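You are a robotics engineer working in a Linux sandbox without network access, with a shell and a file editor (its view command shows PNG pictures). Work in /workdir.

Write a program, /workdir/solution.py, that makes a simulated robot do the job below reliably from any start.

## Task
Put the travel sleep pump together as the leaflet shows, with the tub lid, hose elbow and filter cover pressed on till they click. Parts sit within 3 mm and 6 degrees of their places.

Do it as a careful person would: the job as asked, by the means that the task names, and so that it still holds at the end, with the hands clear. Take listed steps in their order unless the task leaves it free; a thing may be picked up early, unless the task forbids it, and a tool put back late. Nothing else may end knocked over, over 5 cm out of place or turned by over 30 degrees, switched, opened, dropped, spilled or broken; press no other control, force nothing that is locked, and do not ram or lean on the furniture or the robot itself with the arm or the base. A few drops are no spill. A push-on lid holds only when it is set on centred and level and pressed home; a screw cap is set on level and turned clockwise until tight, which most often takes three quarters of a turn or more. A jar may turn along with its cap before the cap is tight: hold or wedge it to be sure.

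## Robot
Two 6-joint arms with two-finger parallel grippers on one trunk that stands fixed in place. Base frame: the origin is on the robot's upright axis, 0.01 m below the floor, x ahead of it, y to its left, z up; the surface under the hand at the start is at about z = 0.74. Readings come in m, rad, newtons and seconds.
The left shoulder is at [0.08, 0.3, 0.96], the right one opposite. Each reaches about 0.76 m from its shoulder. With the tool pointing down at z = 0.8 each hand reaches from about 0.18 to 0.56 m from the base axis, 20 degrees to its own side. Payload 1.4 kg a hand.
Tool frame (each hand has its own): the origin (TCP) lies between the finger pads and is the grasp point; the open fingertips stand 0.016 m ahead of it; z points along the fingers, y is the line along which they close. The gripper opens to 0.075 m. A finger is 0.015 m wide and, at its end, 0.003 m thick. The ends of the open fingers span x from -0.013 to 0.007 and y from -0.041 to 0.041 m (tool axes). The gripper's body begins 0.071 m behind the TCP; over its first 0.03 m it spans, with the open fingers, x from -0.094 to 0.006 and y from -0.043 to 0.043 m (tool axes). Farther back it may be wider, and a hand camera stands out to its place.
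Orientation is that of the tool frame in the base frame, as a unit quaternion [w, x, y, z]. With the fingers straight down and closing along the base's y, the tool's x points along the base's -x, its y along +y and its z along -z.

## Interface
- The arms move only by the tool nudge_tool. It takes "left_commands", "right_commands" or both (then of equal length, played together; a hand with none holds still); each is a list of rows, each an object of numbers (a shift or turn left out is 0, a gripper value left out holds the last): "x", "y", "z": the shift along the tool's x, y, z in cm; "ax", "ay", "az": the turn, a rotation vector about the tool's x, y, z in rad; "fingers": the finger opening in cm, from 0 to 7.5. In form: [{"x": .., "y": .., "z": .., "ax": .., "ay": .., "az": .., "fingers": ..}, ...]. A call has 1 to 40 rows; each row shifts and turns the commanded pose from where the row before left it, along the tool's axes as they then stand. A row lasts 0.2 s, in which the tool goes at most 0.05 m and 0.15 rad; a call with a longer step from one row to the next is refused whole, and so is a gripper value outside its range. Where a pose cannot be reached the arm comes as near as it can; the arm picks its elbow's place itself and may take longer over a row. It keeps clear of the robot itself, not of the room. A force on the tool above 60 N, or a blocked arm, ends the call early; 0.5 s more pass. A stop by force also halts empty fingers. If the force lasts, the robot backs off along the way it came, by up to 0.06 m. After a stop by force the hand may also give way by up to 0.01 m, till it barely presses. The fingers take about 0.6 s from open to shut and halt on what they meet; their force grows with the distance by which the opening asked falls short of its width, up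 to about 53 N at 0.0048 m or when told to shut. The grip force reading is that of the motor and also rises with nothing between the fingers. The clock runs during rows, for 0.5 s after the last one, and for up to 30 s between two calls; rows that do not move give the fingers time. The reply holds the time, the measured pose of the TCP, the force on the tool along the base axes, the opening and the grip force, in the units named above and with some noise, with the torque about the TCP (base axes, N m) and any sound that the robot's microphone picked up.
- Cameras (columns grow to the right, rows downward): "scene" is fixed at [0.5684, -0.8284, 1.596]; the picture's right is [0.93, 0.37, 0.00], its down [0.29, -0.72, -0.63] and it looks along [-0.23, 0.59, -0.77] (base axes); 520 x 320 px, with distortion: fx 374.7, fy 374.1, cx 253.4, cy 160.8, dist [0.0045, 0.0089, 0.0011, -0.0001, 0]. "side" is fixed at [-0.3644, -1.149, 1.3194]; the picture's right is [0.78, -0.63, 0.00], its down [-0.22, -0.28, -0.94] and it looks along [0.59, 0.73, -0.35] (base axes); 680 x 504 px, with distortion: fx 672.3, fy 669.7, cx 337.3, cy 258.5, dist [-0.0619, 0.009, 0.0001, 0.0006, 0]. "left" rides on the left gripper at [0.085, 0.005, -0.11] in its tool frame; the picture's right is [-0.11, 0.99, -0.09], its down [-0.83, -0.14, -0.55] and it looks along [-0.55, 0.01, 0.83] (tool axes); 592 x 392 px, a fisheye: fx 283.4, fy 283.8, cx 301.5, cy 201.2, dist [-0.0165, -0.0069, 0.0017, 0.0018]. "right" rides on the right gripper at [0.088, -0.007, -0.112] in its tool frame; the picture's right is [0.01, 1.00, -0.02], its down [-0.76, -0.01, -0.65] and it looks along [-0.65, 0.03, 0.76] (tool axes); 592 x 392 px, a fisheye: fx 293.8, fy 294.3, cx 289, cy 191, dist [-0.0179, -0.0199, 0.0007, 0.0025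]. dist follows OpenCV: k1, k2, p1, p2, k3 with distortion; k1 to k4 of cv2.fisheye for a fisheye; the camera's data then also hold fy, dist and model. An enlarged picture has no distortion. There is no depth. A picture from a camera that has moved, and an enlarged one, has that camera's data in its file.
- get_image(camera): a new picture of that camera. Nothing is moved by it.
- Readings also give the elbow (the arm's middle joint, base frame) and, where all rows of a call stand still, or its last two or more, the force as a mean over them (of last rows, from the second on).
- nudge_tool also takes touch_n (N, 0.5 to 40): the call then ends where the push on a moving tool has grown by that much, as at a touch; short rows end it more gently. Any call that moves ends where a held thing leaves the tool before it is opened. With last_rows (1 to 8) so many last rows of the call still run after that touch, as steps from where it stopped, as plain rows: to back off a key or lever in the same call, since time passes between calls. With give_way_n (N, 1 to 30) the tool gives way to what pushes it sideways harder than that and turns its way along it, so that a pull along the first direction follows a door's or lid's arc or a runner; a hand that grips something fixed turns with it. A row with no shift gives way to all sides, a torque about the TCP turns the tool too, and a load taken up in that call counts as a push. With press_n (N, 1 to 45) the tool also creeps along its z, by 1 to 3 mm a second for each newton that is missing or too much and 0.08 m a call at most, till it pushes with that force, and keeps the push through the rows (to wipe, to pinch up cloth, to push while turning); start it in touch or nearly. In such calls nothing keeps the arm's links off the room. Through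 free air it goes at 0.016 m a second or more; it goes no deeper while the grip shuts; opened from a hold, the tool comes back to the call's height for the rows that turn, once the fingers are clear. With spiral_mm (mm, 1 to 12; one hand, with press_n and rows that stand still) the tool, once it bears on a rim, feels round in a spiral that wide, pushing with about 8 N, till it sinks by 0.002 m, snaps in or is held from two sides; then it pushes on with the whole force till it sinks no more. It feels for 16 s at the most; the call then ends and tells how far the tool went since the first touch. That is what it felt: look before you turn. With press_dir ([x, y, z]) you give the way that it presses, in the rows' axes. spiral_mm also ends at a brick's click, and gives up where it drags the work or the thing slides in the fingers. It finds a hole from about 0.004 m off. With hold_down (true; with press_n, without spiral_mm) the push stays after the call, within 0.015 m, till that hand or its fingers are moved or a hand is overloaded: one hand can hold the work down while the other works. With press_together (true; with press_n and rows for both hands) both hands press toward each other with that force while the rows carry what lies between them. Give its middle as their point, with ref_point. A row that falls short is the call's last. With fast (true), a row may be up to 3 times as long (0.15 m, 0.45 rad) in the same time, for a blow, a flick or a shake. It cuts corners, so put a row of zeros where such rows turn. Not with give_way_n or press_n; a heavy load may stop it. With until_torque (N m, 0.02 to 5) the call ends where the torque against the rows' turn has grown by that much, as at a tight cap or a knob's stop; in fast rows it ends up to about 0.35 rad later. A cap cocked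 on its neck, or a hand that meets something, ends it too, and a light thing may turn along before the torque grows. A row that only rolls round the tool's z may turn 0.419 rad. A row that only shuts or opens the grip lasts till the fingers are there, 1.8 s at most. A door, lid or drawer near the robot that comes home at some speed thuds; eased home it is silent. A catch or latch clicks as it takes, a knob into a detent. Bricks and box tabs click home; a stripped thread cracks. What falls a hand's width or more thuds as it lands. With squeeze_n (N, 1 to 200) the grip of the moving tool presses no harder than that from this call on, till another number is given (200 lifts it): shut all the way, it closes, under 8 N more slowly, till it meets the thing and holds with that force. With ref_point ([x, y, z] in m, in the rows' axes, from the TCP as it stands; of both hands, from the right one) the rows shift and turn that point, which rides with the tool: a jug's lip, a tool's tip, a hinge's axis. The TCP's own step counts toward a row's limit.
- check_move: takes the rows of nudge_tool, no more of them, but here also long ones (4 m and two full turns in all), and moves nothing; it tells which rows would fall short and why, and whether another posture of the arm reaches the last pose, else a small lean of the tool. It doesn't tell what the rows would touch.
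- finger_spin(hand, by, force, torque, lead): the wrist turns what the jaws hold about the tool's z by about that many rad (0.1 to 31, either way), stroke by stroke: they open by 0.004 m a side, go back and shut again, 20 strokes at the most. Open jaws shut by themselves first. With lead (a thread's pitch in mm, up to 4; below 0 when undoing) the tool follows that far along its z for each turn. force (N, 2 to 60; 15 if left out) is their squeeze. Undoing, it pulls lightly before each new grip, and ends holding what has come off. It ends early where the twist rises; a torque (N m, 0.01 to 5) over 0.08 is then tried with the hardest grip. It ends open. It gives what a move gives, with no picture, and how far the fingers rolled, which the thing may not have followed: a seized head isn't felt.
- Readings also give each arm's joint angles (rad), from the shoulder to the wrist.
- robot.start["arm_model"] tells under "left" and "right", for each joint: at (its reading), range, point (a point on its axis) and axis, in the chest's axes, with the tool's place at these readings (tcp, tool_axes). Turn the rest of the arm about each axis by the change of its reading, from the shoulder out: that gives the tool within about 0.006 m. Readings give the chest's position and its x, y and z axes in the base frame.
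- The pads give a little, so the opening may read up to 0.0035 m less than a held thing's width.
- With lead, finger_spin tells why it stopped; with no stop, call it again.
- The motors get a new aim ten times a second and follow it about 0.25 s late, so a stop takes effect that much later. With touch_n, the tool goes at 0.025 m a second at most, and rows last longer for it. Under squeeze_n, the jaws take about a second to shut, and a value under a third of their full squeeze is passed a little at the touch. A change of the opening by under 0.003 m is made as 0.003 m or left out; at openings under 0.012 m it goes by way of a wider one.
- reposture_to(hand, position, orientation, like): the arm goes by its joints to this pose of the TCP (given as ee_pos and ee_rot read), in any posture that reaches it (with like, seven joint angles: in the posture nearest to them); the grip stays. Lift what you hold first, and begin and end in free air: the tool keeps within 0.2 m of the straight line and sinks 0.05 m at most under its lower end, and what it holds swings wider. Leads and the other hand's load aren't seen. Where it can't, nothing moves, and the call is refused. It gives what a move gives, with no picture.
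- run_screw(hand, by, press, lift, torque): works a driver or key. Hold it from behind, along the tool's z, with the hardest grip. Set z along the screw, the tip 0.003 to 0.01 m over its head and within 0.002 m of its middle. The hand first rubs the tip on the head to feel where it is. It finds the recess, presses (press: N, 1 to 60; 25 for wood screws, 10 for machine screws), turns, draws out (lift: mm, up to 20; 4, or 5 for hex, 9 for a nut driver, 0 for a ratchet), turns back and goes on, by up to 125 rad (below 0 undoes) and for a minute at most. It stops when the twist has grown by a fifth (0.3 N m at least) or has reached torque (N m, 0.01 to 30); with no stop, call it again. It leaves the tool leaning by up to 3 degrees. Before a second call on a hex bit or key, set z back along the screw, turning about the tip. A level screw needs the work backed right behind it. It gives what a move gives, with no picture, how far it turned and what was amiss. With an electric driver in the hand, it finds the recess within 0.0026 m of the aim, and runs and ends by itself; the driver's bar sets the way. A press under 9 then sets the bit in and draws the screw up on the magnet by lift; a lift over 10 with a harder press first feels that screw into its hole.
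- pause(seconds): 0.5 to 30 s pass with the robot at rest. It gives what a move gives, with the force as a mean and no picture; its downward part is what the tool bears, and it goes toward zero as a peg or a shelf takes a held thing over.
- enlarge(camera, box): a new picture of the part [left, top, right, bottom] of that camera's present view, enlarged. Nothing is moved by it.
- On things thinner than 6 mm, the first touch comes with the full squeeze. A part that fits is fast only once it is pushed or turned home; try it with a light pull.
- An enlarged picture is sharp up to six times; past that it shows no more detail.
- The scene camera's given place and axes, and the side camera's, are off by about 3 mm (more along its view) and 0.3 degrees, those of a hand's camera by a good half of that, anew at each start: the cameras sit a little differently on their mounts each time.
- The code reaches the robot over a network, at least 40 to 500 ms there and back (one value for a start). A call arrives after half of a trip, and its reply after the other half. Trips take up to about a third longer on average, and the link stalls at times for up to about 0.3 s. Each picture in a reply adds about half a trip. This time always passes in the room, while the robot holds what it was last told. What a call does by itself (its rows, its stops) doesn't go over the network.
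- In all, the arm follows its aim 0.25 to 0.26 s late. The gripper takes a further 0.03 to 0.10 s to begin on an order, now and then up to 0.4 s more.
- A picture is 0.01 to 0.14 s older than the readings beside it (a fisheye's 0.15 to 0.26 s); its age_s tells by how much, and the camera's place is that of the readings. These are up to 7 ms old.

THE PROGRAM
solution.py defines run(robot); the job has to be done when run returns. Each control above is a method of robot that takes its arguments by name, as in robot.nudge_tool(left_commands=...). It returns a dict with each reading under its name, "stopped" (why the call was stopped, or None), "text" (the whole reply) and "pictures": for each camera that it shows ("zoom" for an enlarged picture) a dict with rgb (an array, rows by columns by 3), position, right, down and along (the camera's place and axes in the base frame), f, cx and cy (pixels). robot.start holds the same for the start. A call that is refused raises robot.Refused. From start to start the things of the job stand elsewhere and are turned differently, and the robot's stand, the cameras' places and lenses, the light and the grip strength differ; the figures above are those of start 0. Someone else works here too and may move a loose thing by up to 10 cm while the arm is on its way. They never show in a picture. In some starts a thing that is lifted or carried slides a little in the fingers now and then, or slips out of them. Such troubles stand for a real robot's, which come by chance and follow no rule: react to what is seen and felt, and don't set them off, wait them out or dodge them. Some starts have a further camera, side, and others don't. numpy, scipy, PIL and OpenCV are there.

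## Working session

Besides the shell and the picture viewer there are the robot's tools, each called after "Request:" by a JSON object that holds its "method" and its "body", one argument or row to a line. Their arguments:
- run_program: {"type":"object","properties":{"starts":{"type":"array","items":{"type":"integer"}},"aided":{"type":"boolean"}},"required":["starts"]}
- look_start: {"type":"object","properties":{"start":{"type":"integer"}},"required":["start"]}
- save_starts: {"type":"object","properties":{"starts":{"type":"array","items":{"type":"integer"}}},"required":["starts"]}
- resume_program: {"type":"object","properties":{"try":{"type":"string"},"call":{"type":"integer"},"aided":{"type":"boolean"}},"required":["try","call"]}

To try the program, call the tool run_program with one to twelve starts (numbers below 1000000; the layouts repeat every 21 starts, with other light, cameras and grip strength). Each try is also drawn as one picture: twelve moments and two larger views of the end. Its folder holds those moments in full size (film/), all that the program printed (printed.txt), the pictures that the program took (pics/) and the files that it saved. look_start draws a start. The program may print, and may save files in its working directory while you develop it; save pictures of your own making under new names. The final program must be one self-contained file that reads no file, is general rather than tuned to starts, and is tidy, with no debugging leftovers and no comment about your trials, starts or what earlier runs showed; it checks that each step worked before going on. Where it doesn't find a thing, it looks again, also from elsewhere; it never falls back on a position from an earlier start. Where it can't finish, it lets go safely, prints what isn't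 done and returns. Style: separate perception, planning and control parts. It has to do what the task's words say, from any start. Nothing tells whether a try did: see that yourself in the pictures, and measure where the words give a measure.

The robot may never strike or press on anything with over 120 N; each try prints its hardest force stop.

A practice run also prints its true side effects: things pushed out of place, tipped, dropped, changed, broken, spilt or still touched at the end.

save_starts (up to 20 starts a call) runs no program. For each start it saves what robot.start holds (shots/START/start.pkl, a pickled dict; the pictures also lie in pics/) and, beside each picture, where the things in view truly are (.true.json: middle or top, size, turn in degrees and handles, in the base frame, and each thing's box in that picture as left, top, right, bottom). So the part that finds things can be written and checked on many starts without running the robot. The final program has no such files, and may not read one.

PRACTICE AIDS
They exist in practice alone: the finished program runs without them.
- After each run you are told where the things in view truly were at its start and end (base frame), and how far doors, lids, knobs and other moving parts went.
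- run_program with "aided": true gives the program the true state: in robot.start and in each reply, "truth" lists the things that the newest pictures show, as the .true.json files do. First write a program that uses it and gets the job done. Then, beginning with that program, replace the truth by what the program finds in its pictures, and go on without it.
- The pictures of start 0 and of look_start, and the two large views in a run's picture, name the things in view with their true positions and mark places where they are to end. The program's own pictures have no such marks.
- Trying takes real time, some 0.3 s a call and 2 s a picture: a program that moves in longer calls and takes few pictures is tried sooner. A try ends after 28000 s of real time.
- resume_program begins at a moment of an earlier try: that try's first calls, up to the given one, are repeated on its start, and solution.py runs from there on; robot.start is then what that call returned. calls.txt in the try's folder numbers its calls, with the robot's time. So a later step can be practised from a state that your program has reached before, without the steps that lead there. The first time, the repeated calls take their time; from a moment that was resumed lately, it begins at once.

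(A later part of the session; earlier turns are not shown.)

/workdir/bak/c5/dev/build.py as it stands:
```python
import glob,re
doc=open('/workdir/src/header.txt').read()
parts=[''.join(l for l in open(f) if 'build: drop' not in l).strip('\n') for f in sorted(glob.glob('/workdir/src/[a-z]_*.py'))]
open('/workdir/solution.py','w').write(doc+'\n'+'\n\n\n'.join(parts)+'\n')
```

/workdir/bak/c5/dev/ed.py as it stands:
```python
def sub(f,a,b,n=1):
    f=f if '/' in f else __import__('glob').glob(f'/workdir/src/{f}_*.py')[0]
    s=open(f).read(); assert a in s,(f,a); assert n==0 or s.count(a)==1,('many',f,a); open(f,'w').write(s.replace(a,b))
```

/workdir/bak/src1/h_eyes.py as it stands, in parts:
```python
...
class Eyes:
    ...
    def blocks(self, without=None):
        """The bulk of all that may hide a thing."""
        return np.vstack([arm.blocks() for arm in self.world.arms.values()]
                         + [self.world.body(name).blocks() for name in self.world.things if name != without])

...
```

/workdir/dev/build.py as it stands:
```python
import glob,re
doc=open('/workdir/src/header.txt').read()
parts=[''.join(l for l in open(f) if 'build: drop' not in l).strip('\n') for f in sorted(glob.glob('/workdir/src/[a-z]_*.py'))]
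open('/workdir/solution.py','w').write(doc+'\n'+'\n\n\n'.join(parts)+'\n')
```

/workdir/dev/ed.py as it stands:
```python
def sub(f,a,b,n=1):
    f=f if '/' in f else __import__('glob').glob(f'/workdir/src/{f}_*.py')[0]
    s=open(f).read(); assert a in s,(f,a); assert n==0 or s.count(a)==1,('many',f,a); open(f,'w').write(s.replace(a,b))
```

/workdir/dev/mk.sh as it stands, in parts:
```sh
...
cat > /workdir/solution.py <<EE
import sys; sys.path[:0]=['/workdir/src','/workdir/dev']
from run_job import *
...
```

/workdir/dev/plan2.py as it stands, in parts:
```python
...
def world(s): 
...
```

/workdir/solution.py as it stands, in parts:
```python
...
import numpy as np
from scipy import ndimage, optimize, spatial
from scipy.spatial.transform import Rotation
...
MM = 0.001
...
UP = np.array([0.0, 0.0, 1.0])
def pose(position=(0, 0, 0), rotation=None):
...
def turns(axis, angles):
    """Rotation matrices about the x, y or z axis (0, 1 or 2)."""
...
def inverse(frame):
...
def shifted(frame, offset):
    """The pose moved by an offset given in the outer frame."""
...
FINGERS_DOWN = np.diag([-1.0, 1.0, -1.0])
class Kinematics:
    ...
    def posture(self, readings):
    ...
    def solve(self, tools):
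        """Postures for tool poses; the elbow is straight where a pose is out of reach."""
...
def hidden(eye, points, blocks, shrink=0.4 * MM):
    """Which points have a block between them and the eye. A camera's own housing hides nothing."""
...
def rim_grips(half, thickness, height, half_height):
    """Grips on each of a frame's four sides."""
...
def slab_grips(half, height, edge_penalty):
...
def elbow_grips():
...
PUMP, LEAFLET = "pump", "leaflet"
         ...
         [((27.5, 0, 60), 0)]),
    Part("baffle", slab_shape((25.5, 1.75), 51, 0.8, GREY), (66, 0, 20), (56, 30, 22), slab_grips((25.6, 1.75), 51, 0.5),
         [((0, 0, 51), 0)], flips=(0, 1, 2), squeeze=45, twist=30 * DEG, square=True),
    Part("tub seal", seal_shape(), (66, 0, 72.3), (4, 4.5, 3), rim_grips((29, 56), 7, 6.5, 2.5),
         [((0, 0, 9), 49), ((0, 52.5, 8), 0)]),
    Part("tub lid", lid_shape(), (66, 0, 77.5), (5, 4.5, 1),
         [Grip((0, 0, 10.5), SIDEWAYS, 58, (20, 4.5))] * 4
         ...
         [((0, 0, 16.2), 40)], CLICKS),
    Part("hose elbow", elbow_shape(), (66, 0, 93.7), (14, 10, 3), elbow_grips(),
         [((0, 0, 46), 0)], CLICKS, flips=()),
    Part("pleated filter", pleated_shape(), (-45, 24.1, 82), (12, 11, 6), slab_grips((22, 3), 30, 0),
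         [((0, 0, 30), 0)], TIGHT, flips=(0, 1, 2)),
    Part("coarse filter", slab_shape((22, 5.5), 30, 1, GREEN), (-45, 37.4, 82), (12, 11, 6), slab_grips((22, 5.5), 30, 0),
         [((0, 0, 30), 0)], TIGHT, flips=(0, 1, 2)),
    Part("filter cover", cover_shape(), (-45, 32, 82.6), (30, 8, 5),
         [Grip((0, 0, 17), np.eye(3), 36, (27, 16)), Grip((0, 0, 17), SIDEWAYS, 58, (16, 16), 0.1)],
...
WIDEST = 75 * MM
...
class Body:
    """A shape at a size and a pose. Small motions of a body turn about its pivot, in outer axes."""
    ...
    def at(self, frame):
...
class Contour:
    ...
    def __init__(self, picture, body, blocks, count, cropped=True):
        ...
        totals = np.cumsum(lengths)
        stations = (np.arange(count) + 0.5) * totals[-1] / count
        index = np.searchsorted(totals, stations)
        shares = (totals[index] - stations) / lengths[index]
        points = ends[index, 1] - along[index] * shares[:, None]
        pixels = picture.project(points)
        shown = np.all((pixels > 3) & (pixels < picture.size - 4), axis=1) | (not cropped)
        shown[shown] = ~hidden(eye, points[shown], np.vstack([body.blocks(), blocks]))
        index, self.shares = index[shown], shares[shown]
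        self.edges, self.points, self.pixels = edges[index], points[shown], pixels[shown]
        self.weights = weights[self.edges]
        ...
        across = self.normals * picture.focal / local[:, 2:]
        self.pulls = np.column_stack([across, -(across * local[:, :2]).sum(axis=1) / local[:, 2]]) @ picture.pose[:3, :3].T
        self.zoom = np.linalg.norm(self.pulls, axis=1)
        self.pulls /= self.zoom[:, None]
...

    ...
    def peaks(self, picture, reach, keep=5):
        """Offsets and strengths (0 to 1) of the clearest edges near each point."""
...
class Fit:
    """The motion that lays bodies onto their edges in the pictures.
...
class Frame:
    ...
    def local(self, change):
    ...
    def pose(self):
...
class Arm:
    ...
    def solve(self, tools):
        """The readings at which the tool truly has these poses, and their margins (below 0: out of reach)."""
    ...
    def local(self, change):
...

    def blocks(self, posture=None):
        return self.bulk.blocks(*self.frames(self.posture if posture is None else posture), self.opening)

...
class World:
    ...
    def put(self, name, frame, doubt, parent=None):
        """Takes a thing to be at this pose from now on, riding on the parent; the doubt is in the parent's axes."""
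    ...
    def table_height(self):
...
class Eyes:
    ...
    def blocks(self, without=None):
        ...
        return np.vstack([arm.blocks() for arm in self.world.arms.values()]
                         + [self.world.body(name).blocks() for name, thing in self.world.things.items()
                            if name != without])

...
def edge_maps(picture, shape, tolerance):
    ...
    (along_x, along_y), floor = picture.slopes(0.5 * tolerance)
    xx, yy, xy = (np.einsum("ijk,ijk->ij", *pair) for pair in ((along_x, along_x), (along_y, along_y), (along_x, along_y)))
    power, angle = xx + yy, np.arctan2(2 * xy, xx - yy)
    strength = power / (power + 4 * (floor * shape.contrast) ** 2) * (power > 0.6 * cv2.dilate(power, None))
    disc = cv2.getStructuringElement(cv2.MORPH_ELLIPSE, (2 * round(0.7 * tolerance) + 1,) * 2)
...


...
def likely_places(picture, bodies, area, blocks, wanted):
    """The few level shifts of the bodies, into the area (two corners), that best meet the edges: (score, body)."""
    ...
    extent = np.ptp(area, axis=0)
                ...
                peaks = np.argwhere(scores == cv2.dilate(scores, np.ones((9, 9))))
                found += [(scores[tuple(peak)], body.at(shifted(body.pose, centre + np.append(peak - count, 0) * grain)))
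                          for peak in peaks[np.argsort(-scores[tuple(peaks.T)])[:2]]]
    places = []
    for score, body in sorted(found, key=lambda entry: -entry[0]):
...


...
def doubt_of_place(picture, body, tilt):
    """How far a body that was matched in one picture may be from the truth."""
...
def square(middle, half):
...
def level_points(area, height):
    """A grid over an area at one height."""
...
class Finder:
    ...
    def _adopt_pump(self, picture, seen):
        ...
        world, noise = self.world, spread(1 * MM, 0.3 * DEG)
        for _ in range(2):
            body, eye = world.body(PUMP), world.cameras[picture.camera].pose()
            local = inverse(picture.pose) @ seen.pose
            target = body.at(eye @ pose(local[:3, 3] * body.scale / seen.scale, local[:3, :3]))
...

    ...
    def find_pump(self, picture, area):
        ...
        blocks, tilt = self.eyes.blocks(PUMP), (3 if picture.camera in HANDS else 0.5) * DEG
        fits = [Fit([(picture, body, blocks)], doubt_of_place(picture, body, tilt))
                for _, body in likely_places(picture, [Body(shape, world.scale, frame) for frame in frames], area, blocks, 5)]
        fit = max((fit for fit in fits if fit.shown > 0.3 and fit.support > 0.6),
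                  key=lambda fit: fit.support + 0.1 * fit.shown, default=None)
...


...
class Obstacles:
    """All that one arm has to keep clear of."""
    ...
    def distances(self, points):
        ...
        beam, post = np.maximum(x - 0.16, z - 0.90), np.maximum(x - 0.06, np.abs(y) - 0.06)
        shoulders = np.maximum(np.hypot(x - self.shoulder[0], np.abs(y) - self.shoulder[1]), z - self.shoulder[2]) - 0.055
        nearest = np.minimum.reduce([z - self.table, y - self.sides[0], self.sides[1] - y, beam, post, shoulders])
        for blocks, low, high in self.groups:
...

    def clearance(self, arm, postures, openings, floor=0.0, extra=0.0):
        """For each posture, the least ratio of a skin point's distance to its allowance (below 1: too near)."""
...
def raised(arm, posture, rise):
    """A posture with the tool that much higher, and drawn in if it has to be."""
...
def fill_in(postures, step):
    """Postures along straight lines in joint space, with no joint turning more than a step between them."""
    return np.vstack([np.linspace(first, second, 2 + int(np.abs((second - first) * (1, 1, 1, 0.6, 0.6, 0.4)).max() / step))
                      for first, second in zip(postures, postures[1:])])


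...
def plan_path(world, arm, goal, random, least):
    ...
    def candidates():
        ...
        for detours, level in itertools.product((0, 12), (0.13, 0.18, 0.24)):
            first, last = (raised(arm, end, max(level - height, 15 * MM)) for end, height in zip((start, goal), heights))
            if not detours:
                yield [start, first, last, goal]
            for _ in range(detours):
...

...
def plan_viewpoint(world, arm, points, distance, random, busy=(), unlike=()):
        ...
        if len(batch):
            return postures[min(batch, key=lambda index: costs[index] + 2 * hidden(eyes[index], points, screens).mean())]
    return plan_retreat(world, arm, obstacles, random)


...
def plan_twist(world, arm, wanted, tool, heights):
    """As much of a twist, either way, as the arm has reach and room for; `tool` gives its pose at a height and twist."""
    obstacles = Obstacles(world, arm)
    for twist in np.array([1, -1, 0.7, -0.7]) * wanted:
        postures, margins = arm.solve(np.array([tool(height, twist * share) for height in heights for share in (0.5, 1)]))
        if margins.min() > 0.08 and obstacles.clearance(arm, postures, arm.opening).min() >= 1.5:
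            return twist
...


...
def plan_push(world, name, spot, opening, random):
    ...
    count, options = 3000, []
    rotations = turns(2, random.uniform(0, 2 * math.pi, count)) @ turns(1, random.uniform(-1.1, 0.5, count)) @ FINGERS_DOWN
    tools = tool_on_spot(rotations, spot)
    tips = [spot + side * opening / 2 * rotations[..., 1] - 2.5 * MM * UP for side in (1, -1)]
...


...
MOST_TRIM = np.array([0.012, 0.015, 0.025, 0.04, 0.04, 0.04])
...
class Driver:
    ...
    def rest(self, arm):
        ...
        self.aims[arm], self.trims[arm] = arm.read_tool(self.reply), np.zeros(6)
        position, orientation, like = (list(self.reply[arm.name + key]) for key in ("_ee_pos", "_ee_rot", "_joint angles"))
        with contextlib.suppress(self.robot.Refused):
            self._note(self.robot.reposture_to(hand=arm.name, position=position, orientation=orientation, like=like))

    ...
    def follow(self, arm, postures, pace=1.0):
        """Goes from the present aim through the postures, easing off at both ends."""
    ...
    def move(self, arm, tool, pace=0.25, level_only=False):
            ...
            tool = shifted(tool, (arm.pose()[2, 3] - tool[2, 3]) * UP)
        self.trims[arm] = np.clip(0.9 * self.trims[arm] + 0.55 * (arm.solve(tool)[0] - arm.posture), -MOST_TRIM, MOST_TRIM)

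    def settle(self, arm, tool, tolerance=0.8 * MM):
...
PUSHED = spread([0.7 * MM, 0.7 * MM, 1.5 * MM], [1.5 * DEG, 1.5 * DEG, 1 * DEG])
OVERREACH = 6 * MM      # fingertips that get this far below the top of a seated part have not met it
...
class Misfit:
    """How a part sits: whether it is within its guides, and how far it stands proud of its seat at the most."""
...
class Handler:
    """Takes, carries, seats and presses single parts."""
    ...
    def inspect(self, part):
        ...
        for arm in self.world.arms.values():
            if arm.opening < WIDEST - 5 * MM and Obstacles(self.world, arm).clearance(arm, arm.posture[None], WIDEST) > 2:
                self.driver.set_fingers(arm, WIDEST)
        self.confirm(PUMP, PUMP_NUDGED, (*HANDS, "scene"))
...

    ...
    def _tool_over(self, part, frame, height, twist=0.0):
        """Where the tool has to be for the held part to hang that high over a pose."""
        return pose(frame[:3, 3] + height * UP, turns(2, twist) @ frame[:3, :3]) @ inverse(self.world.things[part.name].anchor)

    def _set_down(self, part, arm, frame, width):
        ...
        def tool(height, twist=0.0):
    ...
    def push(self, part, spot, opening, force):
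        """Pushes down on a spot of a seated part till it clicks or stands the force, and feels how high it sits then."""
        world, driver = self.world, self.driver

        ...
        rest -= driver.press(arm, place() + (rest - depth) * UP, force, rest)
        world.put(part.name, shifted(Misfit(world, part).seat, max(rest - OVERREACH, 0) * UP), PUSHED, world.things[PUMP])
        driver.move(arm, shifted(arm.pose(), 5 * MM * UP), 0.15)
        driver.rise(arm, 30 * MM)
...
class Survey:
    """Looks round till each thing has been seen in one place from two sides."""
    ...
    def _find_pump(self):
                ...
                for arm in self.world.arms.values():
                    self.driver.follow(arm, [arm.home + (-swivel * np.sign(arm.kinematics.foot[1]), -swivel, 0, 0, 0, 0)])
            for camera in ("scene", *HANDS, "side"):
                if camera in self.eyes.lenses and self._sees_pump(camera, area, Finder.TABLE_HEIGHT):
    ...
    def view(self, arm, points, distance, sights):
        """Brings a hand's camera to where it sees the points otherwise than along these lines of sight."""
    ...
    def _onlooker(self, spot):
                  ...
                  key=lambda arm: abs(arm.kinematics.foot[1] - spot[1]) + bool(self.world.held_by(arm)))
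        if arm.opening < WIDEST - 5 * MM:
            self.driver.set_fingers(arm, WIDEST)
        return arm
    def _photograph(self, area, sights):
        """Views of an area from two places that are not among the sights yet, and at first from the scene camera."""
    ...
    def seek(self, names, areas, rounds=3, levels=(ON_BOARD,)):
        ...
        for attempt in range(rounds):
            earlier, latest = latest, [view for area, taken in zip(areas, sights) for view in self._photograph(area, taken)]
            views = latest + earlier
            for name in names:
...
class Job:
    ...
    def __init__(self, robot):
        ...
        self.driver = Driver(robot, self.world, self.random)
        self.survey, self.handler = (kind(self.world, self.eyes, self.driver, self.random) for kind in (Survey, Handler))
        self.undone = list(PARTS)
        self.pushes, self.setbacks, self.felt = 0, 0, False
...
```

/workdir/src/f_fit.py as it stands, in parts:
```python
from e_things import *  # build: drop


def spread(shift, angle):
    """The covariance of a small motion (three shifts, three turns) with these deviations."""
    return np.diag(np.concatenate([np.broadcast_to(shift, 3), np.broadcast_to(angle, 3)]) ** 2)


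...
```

```bash
cd /workdir; cat > /tmp/t1.py <<'EOF'
import sys; sys.path.insert(0,'/workdir/dev')
from ed import sub
sub('a','from scipy import ndimage, optimize, spatial','from scipy import spatial')
sub('f','''from e_things import *  # build: drop

''','''from e_things import *  # build: drop

# ======================================================================================
# Perception: laying the models onto the pictures, and what is believed from that.
# ======================================================================================

''')
sub('f','''        index, self.shares = index[shown], shares[shown]
''','''        index = index[shown]
''')
sub('h','''                         + [self.world.body(name).blocks() for name, thing in self.world.things.items()
                            if name != without])''','''                         + [self.world.body(name).blocks() for name in self.world.things if name != without])''')
sub('e','''(66, 0, 20), (56, 30, 22), slab_grips((25.6, 1.75), 51, 0.5),
''','''(66, 0, 20), (56, 30, 22),
         slab_grips((25.6, 1.75), 51, 0.5),
''')
sub('e','''(-45, 37.4, 82), (12, 11, 6), slab_grips((22, 5.5), 30, 0),
''','''(-45, 37.4, 82), (12, 11, 6),
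         slab_grips((22, 5.5), 30, 0),
''')
sub('e','''(-45, 24.1, 82), (12, 11, 6), slab_grips((22, 3), 30, 0),
''','''(-45, 24.1, 82), (12, 11, 6),
         slab_grips((22, 3), 30, 0),
''')
sub('e','''(14, 10, 3), elbow_grips(),
''','''(14, 10, 3),
         elbow_grips(),
''')
sub('e','''(4, 4.5, 3), rim_grips((29, 56), 7, 6.5, 2.5),
''','''(4, 4.5, 3),
         rim_grips((29, 56), 7, 6.5, 2.5),
''')
sub('f','''        self.pulls = np.column_stack([across, -(across * local[:, :2]).sum(axis=1) / local[:, 2]]) @ picture.pose[:3, :3].T
''','''        deeper = -(across * local[:, :2]).sum(axis=1) / local[:, 2]
        self.pulls = np.column_stack([across, deeper]) @ picture.pose[:3, :3].T
''')
sub('i','''    xx, yy, xy = (np.einsum("ijk,ijk->ij", *pair) for pair in ((along_x, along_x), (along_y, along_y), (along_x, along_y)))
''','''    xx, yy, xy = (np.einsum("ijk,ijk->ij", *pair)
                  for pair in ((along_x, along_x), (along_y, along_y), (along_x, along_y)))
''')
sub('i','''                found += [(scores[tuple(peak)], body.at(shifted(body.pose, centre + np.append(peak - count, 0) * grain)))
                          for peak in peaks[np.argsort(-scores[tuple(peaks.T)])[:2]]]
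''','''                for peak in peaks[np.argsort(-scores[tuple(peaks.T)])[:2]]:
                    offset = centre + np.append(peak - count, 0) * grain
                    found.append((scores[tuple(peak)], body.at(shifted(body.pose, offset))))
''')
sub('i','''        fits = [Fit([(picture, body, blocks)], doubt_of_place(picture, body, tilt))
                for _, body in likely_places(picture, [Body(shape, world.scale, frame) for frame in frames], area, blocks, 5)]
''','''        places = likely_places(picture, [Body(shape, world.scale, frame) for frame in frames], area, blocks, 5)
        fits = [Fit([(picture, body, blocks)], doubt_of_place(picture, body, tilt)) for _, body in places]
''')
sub('j','''        shoulders = np.maximum(np.hypot(x - self.shoulder[0], np.abs(y) - self.shoulder[1]), z - self.shoulder[2]) - 0.055
''','''        from_shoulders = np.hypot(x - self.shoulder[0], np.abs(y) - self.shoulder[1])
        shoulders = np.maximum(from_shoulders, z - self.shoulder[2]) - 0.055
''')
sub('k','''    return np.vstack([np.linspace(first, second, 2 + int(np.abs((second - first) * (1, 1, 1, 0.6, 0.6, 0.4)).max() / step))
                      for first, second in zip(postures, postures[1:])])
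''','''    weights = np.array([1, 1, 1, 0.6, 0.6, 0.4])
    return np.vstack([np.linspace(first, second, 2 + int(np.abs((second - first) * weights).max() / step))
                      for first, second in zip(postures, postures[1:])])
''')
sub('k','''            first, last = (raised(arm, end, max(level - height, 15 * MM)) for end, height in zip((start, goal), heights))
''','''            first, last = (raised(arm, end, max(level - height, 15 * MM))
                           for end, height in zip((start, goal), heights))
''')
sub('k','''            return postures[min(batch, key=lambda index: costs[index] + 2 * hidden(eyes[index], points, screens).mean())]
''','''            best = min(batch, key=lambda index: costs[index] + 2 * hidden(eyes[index], points, screens).mean())
            return postures[best]
''')
sub('k','''    """As much of a twist, either way, as the arm has reach and room for; `tool` gives its pose at a height and twist."""
''','''    """As much of a twist, either way, as the arm has reach and room for.

    `tool` gives the tool's pose at a height and a twist."""
''')
sub('k','''        postures, margins = arm.solve(np.array([tool(height, twist * share) for height in heights for share in (0.5, 1)]))
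''','''        tools = np.array([tool(height, twist * share) for height in heights for share in (0.5, 1)])
        postures, margins = arm.solve(tools)
''')
sub('k','''    rotations = turns(2, random.uniform(0, 2 * math.pi, count)) @ turns(1, random.uniform(-1.1, 0.5, count)) @ FINGERS_DOWN
''','''    rotations = (turns(2, random.uniform(0, 2 * math.pi, count)) @ turns(1, random.uniform(-1.1, 0.5, count))
                 @ FINGERS_DOWN)
''')
sub('l','''        position, orientation, like = (list(self.reply[arm.name + key]) for key in ("_ee_pos", "_ee_rot", "_joint angles"))
''','''        position, orientation, like = (list(self.reply[arm.name + key])
                                       for key in ("_ee_pos", "_ee_rot", "_joint angles"))
''')
sub('l','''        self.trims[arm] = np.clip(0.9 * self.trims[arm] + 0.55 * (arm.solve(tool)[0] - arm.posture), -MOST_TRIM, MOST_TRIM)
''','''        miss = arm.solve(tool)[0] - arm.posture
        self.trims[arm] = np.clip(0.9 * self.trims[arm] + 0.55 * miss, -MOST_TRIM, MOST_TRIM)
''')
sub('m','''            if arm.opening < WIDEST - 5 * MM and Obstacles(self.world, arm).clearance(arm, arm.posture[None], WIDEST) > 2:
''','''            if not arm.is_open() and Obstacles(self.world, arm).clearance(arm, arm.posture[None], WIDEST) > 2:
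''')
sub('n','''        if arm.opening < WIDEST - 5 * MM:
''','''        if not arm.is_open():
''')
sub('g','''    def blocks(self, posture=None):
''','''    def is_open(self):
        return self.opening > WIDEST - 5 * MM

    def blocks(self, posture=None):
''')
sub('m','''        return pose(frame[:3, 3] + height * UP, turns(2, twist) @ frame[:3, :3]) @ inverse(self.world.things[part.name].anchor)
''','''        hanging = pose(frame[:3, 3] + height * UP, turns(2, twist) @ frame[:3, :3])
        return hanging @ inverse(self.world.things[part.name].anchor)
''')
sub('m','''"""Pushes down on a spot of a seated part till it clicks or stands the force, and feels how high it sits then."""''',
 '''"""Pushes down on a spot of a seated part till it clicks or stands the force, and feels how high it sits."""''')
sub('m','''        world.put(part.name, shifted(Misfit(world, part).seat, max(rest - OVERREACH, 0) * UP), PUSHED, world.things[PUMP])
''','''        felt = shifted(Misfit(world, part).seat, max(rest - OVERREACH, 0) * UP)
        world.put(part.name, felt, PUSHED, world.things[PUMP])
''')
sub('n','''                    self.driver.follow(arm, [arm.home + (-swivel * np.sign(arm.kinematics.foot[1]), -swivel, 0, 0, 0, 0)])
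''','''                    inward = -np.sign(arm.kinematics.foot[1])
                    self.driver.follow(arm, [arm.home + (swivel * inward, -swivel, 0, 0, 0, 0)])
''')
sub('n','''        for _ in range(2):
            self.view(arm, level_points(square(middle, 0.38 * width), self.world.table_height()), 0.2 + width / 2, sights)
''','''        points = level_points(square(middle, 0.38 * width), self.world.table_height())
        for _ in range(2):
            self.view(arm, points, 0.2 + width / 2, sights)
''')
sub('n','''            earlier, latest = latest, [view for area, taken in zip(areas, sights) for view in self._photograph(area, taken)]
''','''            earlier = latest
            latest = [view for area, taken in zip(areas, sights) for view in self._photograph(area, taken)]
''')
sub('o','''        self.survey, self.handler = (kind(self.world, self.eyes, self.driver, self.random) for kind in (Survey, Handler))
''','''        self.survey = Survey(self.world, self.eyes, self.driver, self.random)
        self.handler = Handler(self.world, self.eyes, self.driver, self.random)
''')
EOF
python /tmp/t1.py; python dev/build.py; python dev/lint.py; OPENBLAS_NUM_THREADS=1 python -c "
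import time;t=time.time()
import solution;print(time.time()-t)"; grep -n -A3 '^# =====' solution.py | head -50
```

```text
2595 lines 135202 chars
0.5738811492919922
19:# ======================================================================================
20-# Geometry: poses are 4 x 4 matrices, lengths are metres.
21:# ======================================================================================
22-
23-MM = 0.001
24-DEG = math.pi / 180
--
107:# ======================================================================================
108-# Models: the arms, the cameras and the things of the job.
109:# ======================================================================================
110-
111-HANDS = ("left", "right")
112-LEAST_BEND = 0.2                            # an elbow straighter than this follows its aim badly
--
691:# ======================================================================================
692-# Perception: laying the models onto the pictures, and what is believed from that.
693:# ======================================================================================
694-
695-
696-def spread(shift, angle):
--
1473:# ======================================================================================
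1474-# Planning: grasps, viewpoints and paths that are in reach and touch nothing.
1475:# ======================================================================================
1476-
1477-HOVER = 45 * MM             # how far above a grasp the hand stops to look
1478-ROOMY = 4.0                 # a clearance of this many allowances is as good as any
--
1891:# ======================================================================================
1892-# Control: moving the arms, handling one part, and the job as a whole.
1893:# ======================================================================================
1894-
1895-STIFFNESS = np.array([230, 260, 330, 14, 14, 14])               # of the joints, in N m / rad
1896-UNREAD_STIFFNESS = np.array([750, 750, 2000, 200, 200, 200])    # of that part of their give which the readings miss
```

```bash
cd /workdir; cp solution.py bak/solution_c10.py
```

```text
(no output)
```

Request:
{"method": "run_program", "body": {
  "starts": [97,99,102,109,112,115,117,118,119,120,121,156]
}}

```text
start 97: the program ran to its end; ended at 926 s after 603 calls; force stops 0; side effects: none; picture: runs/049_start97/film.png
truly, at the start (base frame, m): travel sleep pump middle [0.479, 0.106, 0.781], turned -39.0 degrees; water tub middle [0.503, -0.235, 0.772], turned -174.0 degrees; baffle middle [0.593, -0.091, 0.767], turned -28.0 degrees; tub seal middle [0.488, -0.127, 0.754], turned -74.0 degrees; pleated filter middle [0.373, 0.358, 0.757], turned 83.0 degrees; coarse filter middle [0.415, 0.345, 0.757], turned -95.0 degrees; tub lid middle [0.625, -0.169, 0.769], turned -60.0 degrees; hose elbow middle [0.528, 0.4, 0.754], turned -62.0 degrees; filter cover middle [0.362, 0.445, 0.759], turned 61.0 degrees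; parts board middle [0.477, 0.396, 0.743], turned -88.0 degrees; parts board middle [0.561, -0.156, 0.745], turned -74.0 degrees
truly, at the end (base frame, m): travel sleep pump middle [0.479, 0.106, 0.781], turned -39.0 degrees; water tub middle [0.531, 0.063, 0.78], turned 141.0 degrees; baffle middle [0.531, 0.063, 0.779], turned -39.0 degrees; tub seal middle [0.531, 0.064, 0.81], turned -39.0 degrees; pleated filter middle [0.46, 0.153, 0.831], turned -40.0 degrees; coarse filter middle [0.468, 0.163, 0.831], turned -39.0 degrees; tub lid middle [0.531, 0.063, 0.826], turned -39.0 degrees; hose elbow middle [0.537, 0.071, 0.85], turned -40.0 degrees; filter cover middle [0.465, 0.159, 0.833], turned -40.0 degrees; parts board middle [0.476, 0.396, 0.743], turned -88.0 degrees; parts board middle [0.561, -0.156, 0.745], turned -74.0 degrees
The pump is put together.

start 99: the program ran to its end; ended at 892 s after 681 calls; force stops 0; side effects: none; picture: runs/049_start99/film.png
truly, at the start (base frame, m): travel sleep pump middle [0.543, -0.005, 0.775], turned -42.0 degrees; water tub middle [0.506, -0.353, 0.766], turned -59.0 degrees; baffle middle [0.648, -0.209, 0.762], turned 58.0 degrees; tub seal middle [0.535, -0.226, 0.75], turned -134.0 degrees; pleated filter middle [0.458, 0.247, 0.753], turned -44.0 degrees; coarse filter middle [0.492, 0.283, 0.753], turned 45.0 degrees; tub lid middle [0.672, -0.289, 0.764], turned -80.0 degrees; hose elbow middle [0.553, 0.363, 0.75], turned 80.0 degrees; filter cover middle [0.429, 0.356, 0.754], turned 132.0 degrees; parts board middle [0.53, 0.314, 0.739], turned -62.0 degrees
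truly, at the end (base frame, m): travel sleep pump middle [0.543, -0.005, 0.775], turned -42.0 degrees; water tub middle [0.589, -0.046, 0.774], turned -42.0 degrees; baffle middle [0.589, -0.046, 0.773], turned 138.0 degrees; tub seal middle [0.59, -0.046, 0.802], turned -42.0 degrees; pleated filter middle [0.527, 0.04, 0.821], turned -42.0 degrees; coarse filter middle [0.535, 0.049, 0.821], turned 138.0 degrees; tub lid middle [0.589, -0.046, 0.817], turned -42.0 degrees; hose elbow middle [0.596, -0.039, 0.839], turned -43.0 degrees; filter cover middle [0.532, 0.045, 0.823], turned 138.0 degrees; parts board middle [0.53, 0.314, 0.739], turned -62.0 degrees
The pump is put together.

start 102: the program ran to its end; ended at 1154 s after 665 calls; force stops 0; side effects: none; picture: runs/049_start102/film.png
truly, at the start (base frame, m): travel sleep pump middle [0.498, -0.133, 0.771], turned 46.0 degrees; water tub middle [0.377, -0.482, 0.762], turned 115.0 degrees; baffle middle [0.555, -0.385, 0.757], turned -112.0 degrees; tub seal middle [0.426, -0.36, 0.743], turned 69.0 degrees; pleated filter middle [0.433, 0.173, 0.746], turned -55.0 degrees; coarse filter middle [0.552, 0.105, 0.746], turned 56.0 degrees; tub lid middle [0.527, -0.474, 0.758], turned -107.0 degrees; hose elbow middle [0.628, 0.163, 0.743], turned -9.0 degrees; filter cover middle [0.504, 0.262, 0.748], turned -116.0 degrees; parts board middle [0.494, -0.416, 0.733], turned -102.0 degrees; parts board middle [0.536, 0.154, 0.731], turned -121.0 degrees
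truly, at the end (base frame, m): travel sleep pump middle [0.498, -0.133, 0.771], turned 46.0 degrees; water tub middle [0.547, -0.084, 0.77], turned -135.0 degrees; baffle middle [0.546, -0.085, 0.77], turned -135.0 degrees; tub seal middle [0.547, -0.085, 0.802], turned -135.0 degrees; pleated filter middle [0.447, -0.149, 0.824], turned -134.0 degrees; coarse filter middle [0.436, -0.14, 0.824], turned 46.0 degrees; tub lid middle [0.547, -0.084, 0.818], turned -135.0 degrees; hose elbow middle [0.539, -0.077, 0.844], turned 46.0 degrees; filter cover middle [0.441, -0.144, 0.826], turned -134.0 degrees; parts board middle [0.494, -0.416, 0.733], turned -102.0 degrees; parts board middle [0.536, 0.154, 0.731], turned -121.0 degrees
The pump is put together.

start 109: the program ran to its end; ended at 1017 s after 696 calls; force stops 0; side effects: none; picture: runs/049_start109/film.png
truly, at the start (base frame, m): travel sleep pump middle [0.444, -0.019, 0.776], turned 126.0 degrees; water tub middle [0.424, 0.182, 0.767], turned 166.0 degrees; baffle middle [0.573, 0.328, 0.763], turned -27.0 degrees; tub seal middle [0.444, 0.315, 0.751], turned 92.0 degrees; pleated filter middle [0.436, -0.325, 0.753], turned 19.0 degrees; coarse filter middle [0.653, 0.319, 0.746], turned -97.0 degrees; tub lid middle [0.587, 0.259, 0.765], turned 101.0 degrees; hose elbow middle [0.575, -0.261, 0.751], turned 75.0 degrees; filter cover middle [0.482, -0.226, 0.755], turned 131.0 degrees; parts board middle [0.524, 0.272, 0.742], turned -86.0 degrees; parts board middle [0.531, -0.291, 0.74], turned -91.0 degrees
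truly, at the end (base frame, m): travel sleep pump middle [0.444, -0.019, 0.776], turned 126.0 degrees; water tub middle [0.408, 0.031, 0.775], turned -54.0 degrees; baffle middle [0.408, 0.031, 0.775], turned -54.0 degrees; tub seal middle [0.408, 0.031, 0.804], turned 126.0 degrees; pleated filter middle [0.451, -0.066, 0.823], turned 126.0 degrees; coarse filter middle [0.441, -0.074, 0.823], turned 126.0 degrees; tub lid middle [0.408, 0.031, 0.819], turned 126.0 degrees; hose elbow middle [0.4, 0.025, 0.841], turned 126.0 degrees; filter cover middle [0.445, -0.071, 0.825], turned -53.0 degrees; parts board middle [0.524, 0.272, 0.742], turned -86.0 degrees; parts board middle [0.531, -0.291, 0.74], turned -91.0 degrees
The pump is put together.

start 112: the program ran to its end; ended at 1110 s after 750 calls; force stops 0; side effects: none; picture: runs/049_start112/film.png
truly, at the start (base frame, m): travel sleep pump middle [0.542, -0.111, 0.765], turned -32.0 degrees; water tub middle [0.38, -0.462, 0.757], turned -65.0 degrees; baffle middle [0.573, -0.375, 0.753], turned -160.0 degrees; tub seal middle [0.437, -0.364, 0.741], turned 36.0 degrees; pleated filter middle [0.467, 0.095, 0.743], turned -176.0 degrees; coarse filter middle [0.629, 0.205, 0.743], turned -121.0 degrees; tub lid middle [0.546, -0.495, 0.754], turned -70.0 degrees; hose elbow middle [0.671, 0.109, 0.741], turned -76.0 degrees; filter cover middle [0.443, 0.179, 0.745], turned -10.0 degrees; parts board middle [0.506, -0.419, 0.732], turned -103.0 degrees
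truly, at the end (base frame, m): travel sleep pump middle [0.542, -0.111, 0.765], turned -32.0 degrees; water tub middle [0.594, -0.143, 0.764], turned -32.0 degrees; baffle middle [0.594, -0.144, 0.764], turned 148.0 degrees; tub seal middle [0.594, -0.143, 0.793], turned 148.0 degrees; pleated filter middle [0.519, -0.07, 0.812], turned 148.0 degrees; coarse filter middle [0.525, -0.059, 0.812], turned 148.0 degrees; tub lid middle [0.594, -0.143, 0.807], turned -32.0 degrees; hose elbow middle [0.599, -0.135, 0.829], turned -32.0 degrees; filter cover middle [0.522, -0.064, 0.814], turned -32.0 degrees; parts board middle [0.506, -0.419, 0.732], turned -103.0 degrees
The pump is put together.

start 115: the program ran to its end; ended at 1040 s after 670 calls; force stops 0; side effects: none; picture: runs/049_start115/film.png
truly, at the start (base frame, m): travel sleep pump middle [0.453, -0.012, 0.764], turned 140.0 degrees; water tub middle [0.357, -0.359, 0.754], turned 106.0 degrees; baffle middle [0.498, 0.151, 0.751], turned 101.0 degrees; tub seal middle [0.628, 0.121, 0.739], turned 74.0 degrees; pleated filter middle [0.563, -0.245, 0.742], turned -90.0 degrees; coarse filter middle [0.391, -0.281, 0.742], turned -67.0 degrees; tub lid middle [0.528, 0.245, 0.752], turned -61.0 degrees; hose elbow middle [0.614, -0.243, 0.738], turned 26.0 degrees; filter cover middle [0.452, -0.332, 0.743], turned -42.0 degrees; parts board middle [0.491, -0.282, 0.729], turned 90.0 degrees
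truly, at the end (base frame, m): travel sleep pump middle [0.453, -0.012, 0.764], turned 140.0 degrees; water tub middle [0.407, 0.028, 0.763], turned 140.0 degrees; baffle middle [0.407, 0.028, 0.762], turned 140.0 degrees; tub seal middle [0.407, 0.028, 0.791], turned -41.0 degrees; pleated filter middle [0.471, -0.056, 0.81], turned 140.0 degrees; coarse filter middle [0.463, -0.065, 0.81], turned -40.0 degrees; tub lid middle [0.407, 0.028, 0.806], turned 139.0 degrees; hose elbow middle [0.4, 0.021, 0.828], turned 136.0 degrees; filter cover middle [0.466, -0.061, 0.812], turned -41.0 degrees; parts board middle [0.491, -0.282, 0.729], turned 90.0 degrees
The pump is put together.

start 117: the program ran to its end; ended at 952 s after 661 calls; force stops 0; side effects: none; picture: runs/049_start117/film.png
truly, at the start (base frame, m): travel sleep pump middle [0.5, 0.021, 0.779], turned 163.0 degrees; water tub middle [0.587, -0.25, 0.77], turned 31.0 degrees; baffle middle [0.516, -0.284, 0.766], turned 104.0 degrees; tub seal middle [0.414, -0.295, 0.754], turned -88.0 degrees; pleated filter middle [0.512, 0.254, 0.756], turned -60.0 degrees; coarse filter middle [0.576, 0.219, 0.756], turned -88.0 degrees; tub lid middle [0.529, -0.375, 0.768], turned -126.0 degrees; hose elbow middle [0.707, 0.237, 0.754], turned 77.0 degrees; filter cover middle [0.481, 0.33, 0.758], turned 145.0 degrees; parts board middle [0.476, -0.339, 0.744], turned -88.0 degrees; parts board middle [0.609, 0.3, 0.742], turned -81.0 degrees
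truly, at the end (base frame, m): travel sleep pump middle [0.501, 0.021, 0.779], turned 163.0 degrees; water tub middle [0.44, 0.04, 0.778], turned 163.0 degrees; baffle middle [0.44, 0.04, 0.778], turned 163.0 degrees; tub seal middle [0.44, 0.039, 0.808], turned -17.0 degrees; pleated filter middle [0.536, -0.014, 0.827], turned -17.0 degrees; coarse filter middle [0.532, -0.026, 0.828], turned 163.0 degrees; tub lid middle [0.44, 0.04, 0.823], turned -17.0 degrees; hose elbow middle [0.437, 0.03, 0.846], turned 164.0 degrees; filter cover middle [0.533, -0.022, 0.829], turned 163.0 degrees; parts board middle [0.476, -0.339, 0.744], turned -88.0 degrees; parts board middle [0.609, 0.3, 0.742], turned -81.0 degrees
The pump is put together.

start 118: the program ran to its end; ended at 933 s after 677 calls; force stops 0; side effects: none; picture: runs/049_start118/film.png
truly, at the start (base frame, m): travel sleep pump middle [0.479, 0.106, 0.781], turned -39.0 degrees; water tub middle [0.503, -0.235, 0.772], turned -174.0 degrees; baffle middle [0.593, -0.091, 0.767], turned -28.0 degrees; tub seal middle [0.488, -0.127, 0.754], turned -74.0 degrees; pleated filter middle [0.373, 0.358, 0.757], turned 83.0 degrees; coarse filter middle [0.415, 0.345, 0.757], turned -95.0 degrees; tub lid middle [0.625, -0.169, 0.769], turned -60.0 degrees; hose elbow middle [0.528, 0.4, 0.754], turned -62.0 degrees; filter cover middle [0.362, 0.445, 0.759], turned 61.0 degrees; parts board middle [0.477, 0.396, 0.743], turned -88.0 degrees; parts board middle [0.561, -0.156, 0.745], turned -74.0 degrees
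truly, at the end (base frame, m): travel sleep pump middle [0.479, 0.106, 0.781], turned -39.0 degrees; water tub middle [0.531, 0.064, 0.78], turned 141.0 degrees; baffle middle [0.53, 0.064, 0.779], turned -39.0 degrees; tub seal middle [0.531, 0.064, 0.81], turned -39.0 degrees; pleated filter middle [0.459, 0.153, 0.831], turned -39.0 degrees; coarse filter middle [0.468, 0.163, 0.831], turned -39.0 degrees; tub lid middle [0.531, 0.064, 0.826], turned -40.0 degrees; hose elbow middle [0.537, 0.072, 0.85], turned -39.0 degrees; filter cover middle [0.465, 0.159, 0.833], turned -39.0 degrees; parts board middle [0.477, 0.396, 0.743], turned -88.0 degrees; parts board middle [0.561, -0.156, 0.745], turned -74.0 degrees
The pump is put together.

start 119: the program ran to its end; ended at 1124 s after 707 calls; force stops 0; side effects: none; picture: runs/049_start119/film.png
truly, at the start (base frame, m): travel sleep pump middle [0.44, -0.198, 0.777], turned -9.0 degrees; water tub middle [0.347, -0.52, 0.768], turned 103.0 degrees; baffle middle [0.568, -0.411, 0.763], turned 124.0 degrees; tub seal middle [0.406, -0.4, 0.749], turned 67.0 degrees; pleated filter middle [0.443, 0.04, 0.752], turned 46.0 degrees; coarse filter middle [0.544, 0.054, 0.752], turned 27.0 degrees; tub lid middle [0.514, -0.543, 0.764], turned 39.0 degrees; hose elbow middle [0.672, 0.116, 0.749], turned 144.0 degrees; filter cover middle [0.581, 0.149, 0.754], turned -42.0 degrees; parts board middle [0.468, -0.459, 0.739], turned -102.0 degrees
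truly, at the end (base frame, m): travel sleep pump middle [0.44, -0.198, 0.777], turned -9.0 degrees; water tub middle [0.509, -0.209, 0.776], turned 171.0 degrees; baffle middle [0.509, -0.209, 0.775], turned 171.0 degrees; tub seal middle [0.509, -0.21, 0.808], turned 171.0 degrees; pleated filter middle [0.397, -0.166, 0.83], turned -9.0 degrees; coarse filter middle [0.399, -0.152, 0.83], turned -9.0 degrees; tub lid middle [0.509, -0.209, 0.824], turned 171.0 degrees; hose elbow middle [0.51, -0.199, 0.85], turned -9.0 degrees; filter cover middle [0.398, -0.158, 0.832], turned -9.0 degrees; parts board middle [0.468, -0.459, 0.739], turned -102.0 degrees
The pump is put together.

start 120: the program ran to its end; ended at 833 s after 662 calls; force stops 0; side effects: none; picture: runs/049_start120/film.png
truly, at the start (base frame, m): travel sleep pump middle [0.543, -0.005, 0.775], turned -42.0 degrees; water tub middle [0.506, -0.353, 0.766], turned -59.0 degrees; baffle middle [0.648, -0.209, 0.762], turned 58.0 degrees; tub seal middle [0.535, -0.226, 0.75], turned -134.0 degrees; pleated filter middle [0.459, 0.247, 0.753], turned -44.0 degrees; coarse filter middle [0.492, 0.283, 0.753], turned 45.0 degrees; tub lid middle [0.672, -0.29, 0.764], turned -80.0 degrees; hose elbow middle [0.555, 0.364, 0.75], turned 78.0 degrees; filter cover middle [0.429, 0.356, 0.754], turned 132.0 degrees; parts board middle [0.531, 0.314, 0.739], turned -62.0 degrees
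truly, at the end (base frame, m): travel sleep pump middle [0.543, -0.005, 0.775], turned -42.0 degrees; water tub middle [0.59, -0.046, 0.774], turned -42.0 degrees; baffle middle [0.59, -0.046, 0.773], turned 138.0 degrees; tub seal middle [0.59, -0.046, 0.802], turned -41.0 degrees; pleated filter middle [0.527, 0.04, 0.821], turned -42.0 degrees; coarse filter middle [0.535, 0.049, 0.821], turned 138.0 degrees; tub lid middle [0.59, -0.046, 0.817], turned -41.0 degrees; hose elbow middle [0.597, -0.039, 0.839], turned -42.0 degrees; filter cover middle [0.532, 0.045, 0.823], turned 138.0 degrees; parts board middle [0.531, 0.314, 0.739], turned -62.0 degrees
The pump is put together.

start 121: the program ran to its end; ended at 866 s after 612 calls; force stops 0; side effects: none; picture: runs/049_start121/film.png
truly, at the start (base frame, m): travel sleep pump middle [0.514, -0.082, 0.787], turned -7.0 degrees; water tub middle [0.598, 0.247, 0.778], turned 122.0 degrees; baffle middle [0.431, 0.142, 0.773], turned -58.0 degrees; tub seal middle [0.583, 0.144, 0.76], turned 95.0 degrees; pleated filter middle [0.659, -0.255, 0.762], turned -134.0 degrees; coarse filter middle [0.529, -0.408, 0.762], turned -129.0 degrees; tub lid middle [0.447, 0.231, 0.775], turned 95.0 degrees; hose elbow middle [0.507, -0.279, 0.76], turned -144.0 degrees; filter cover middle [0.633, -0.38, 0.765], turned -25.0 degrees; parts board middle [0.515, 0.187, 0.75], turned 95.0 degrees; parts board middle [0.582, -0.343, 0.748], turned 116.0 degrees
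truly, at the end (base frame, m): travel sleep pump middle [0.514, -0.082, 0.787], turned -7.0 degrees; water tub middle [0.581, -0.09, 0.786], turned 173.0 degrees; baffle middle [0.581, -0.09, 0.786], turned -7.0 degrees; tub seal middle [0.581, -0.09, 0.818], turned 173.0 degrees; pleated filter middle [0.471, -0.052, 0.839], turned 173.0 degrees; coarse filter middle [0.473, -0.038, 0.84], turned -7.0 degrees; tub lid middle [0.581, -0.09, 0.834], turned -7.0 degrees; hose elbow middle [0.582, -0.08, 0.859], turned -6.0 degrees; filter cover middle [0.472, -0.044, 0.841], turned -7.0 degrees; parts board middle [0.515, 0.187, 0.75], turned 95.0 degrees; parts board middle [0.582, -0.343, 0.748], turned 116.0 degrees
The pump is put together.

start 156: the program ran to its end; ended at 1045 s after 641 calls; force stops 0; side effects: none; picture: runs/049_start156/film.png
truly, at the start (base frame, m): travel sleep pump middle [0.494, 0.084, 0.766], turned -100.0 degrees; water tub middle [0.465, -0.338, 0.754], turned 68.0 degrees; baffle middle [0.501, 0.294, 0.753], turned 41.0 degrees; tub seal middle [0.618, 0.279, 0.741], turned -90.0 degrees; pleated filter middle [0.616, -0.128, 0.743], turned 20.0 degrees; coarse filter middle [0.61, 0.191, 0.726], turned 141.0 degrees; tub lid middle [0.499, 0.378, 0.754], turned 127.0 degrees; hose elbow middle [0.673, -0.237, 0.741], turned 79.0 degrees; filter cover middle [0.546, -0.252, 0.745], turned 29.0 degrees; parts board middle [0.559, 0.321, 0.732], turned 87.0 degrees; parts board middle [0.554, -0.195, 0.73], turned 102.0 degrees
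truly, at the end (base frame, m): travel sleep pump middle [0.494, 0.083, 0.766], turned -100.0 degrees; water tub middle [0.483, 0.022, 0.765], turned 80.0 degrees; baffle middle [0.483, 0.022, 0.764], turned -100.0 degrees; tub seal middle [0.484, 0.022, 0.794], turned -100.0 degrees; pleated filter middle [0.524, 0.121, 0.813], turned 79.0 degrees; tub lid middle [0.483, 0.022, 0.808], turned 80.0 degrees; hose elbow middle [0.493, 0.02, 0.831], turned -100.0 degrees; filter cover middle [0.531, 0.12, 0.815], turned 80.0 degrees; parts board middle [0.558, 0.322, 0.732], turned 87.0 degrees; parts board middle [0.554, -0.195, 0.73], turned 102.0 degrees
The pump is put together.
```

```bash
cd /workdir; cmp solution.py bak/solution_c10.py && echo same; ls runs/049_start156 runs/049_start156/film; ls runs/049_start156/pics | wc -l; ls runs/049_start156/pics | tail -60 | grep png | tr '\n' ' '; tail -5 runs/049_start156/calls.txt | cut -c1-200; df -h /workdir | tail -1
```

```text
same
runs/049_start156:
calls.txt
film
film.png
pics
printed.txt
solution.py

runs/049_start156/film:
00_0s.png
01_33s.png
02_69s.png
03_126s.png
04_180s.png
05_226s.png
06_326s.png
07_402s.png
08_518s.png
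09_649s.png
10_899s.png
11_1045s.png
500
563_zoom.png 567_zoom.png 568_zoom.png 569_zoom.png 570_zoom.png 571_zoom.png 589_zoom.png 590_zoom.png 591_zoom.png 592_zoom.png 625_zoom.png 626_zoom.png 627_zoom.png 631_zoom.png 635_zoom.png 643_zoom.png 645_zoom.png 646_zoom.png 647_zoom.png 648_zoom.png 649_zoom.png 654_zoom.png 655_zoom.png 656_zoom.png 657_zoom.png 682_zoom.png 683_zoom.png 684_zoom.png 685_zoom.png 686_zoom.png 637 1031.3 s enlarge
638 1031.7 s enlarge
639 1033.9 s nudge_tool
640 1038.7 s nudge_tool
641 1044.9 s nudge_tool
/dev/vda        252G   17G   65G  21% /
```

View /workdir/runs/049_start156/film.png

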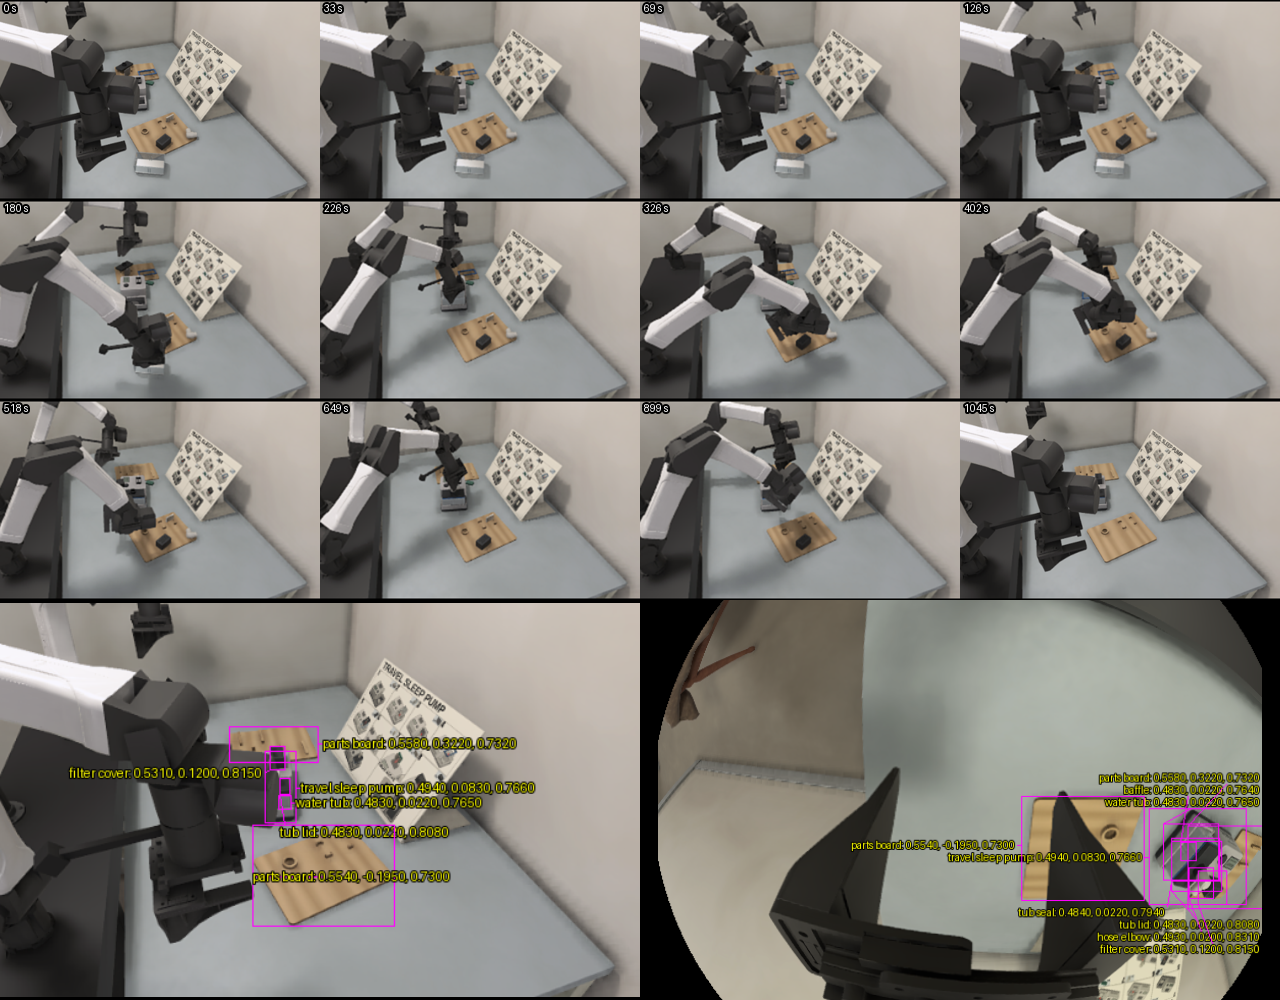

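```bash
cd /workdir; P=runs/049_start156/pics; python dev/mont.py view/c156.png 4 0.55 $P/625_zoom.png $P/626_zoom.png $P/627_zoom.png $P/631_zoom.png $P/645_zoom.png $P/646_zoom.png $P/647_zoom.png $P/648_zoom.png $P/682_zoom.png $P/683_zoom.png $P/684_zoom.png $P/685_zoom.png; python -c "
from PIL import Image; print(Image.open('view/c156.png').size)"; grep -c . runs/049_start156/calls.txt; grep -n -i -E 'snap|click|thud' runs/049_start156/calls.txt | head
```

```text
(1302, 977)
641
```

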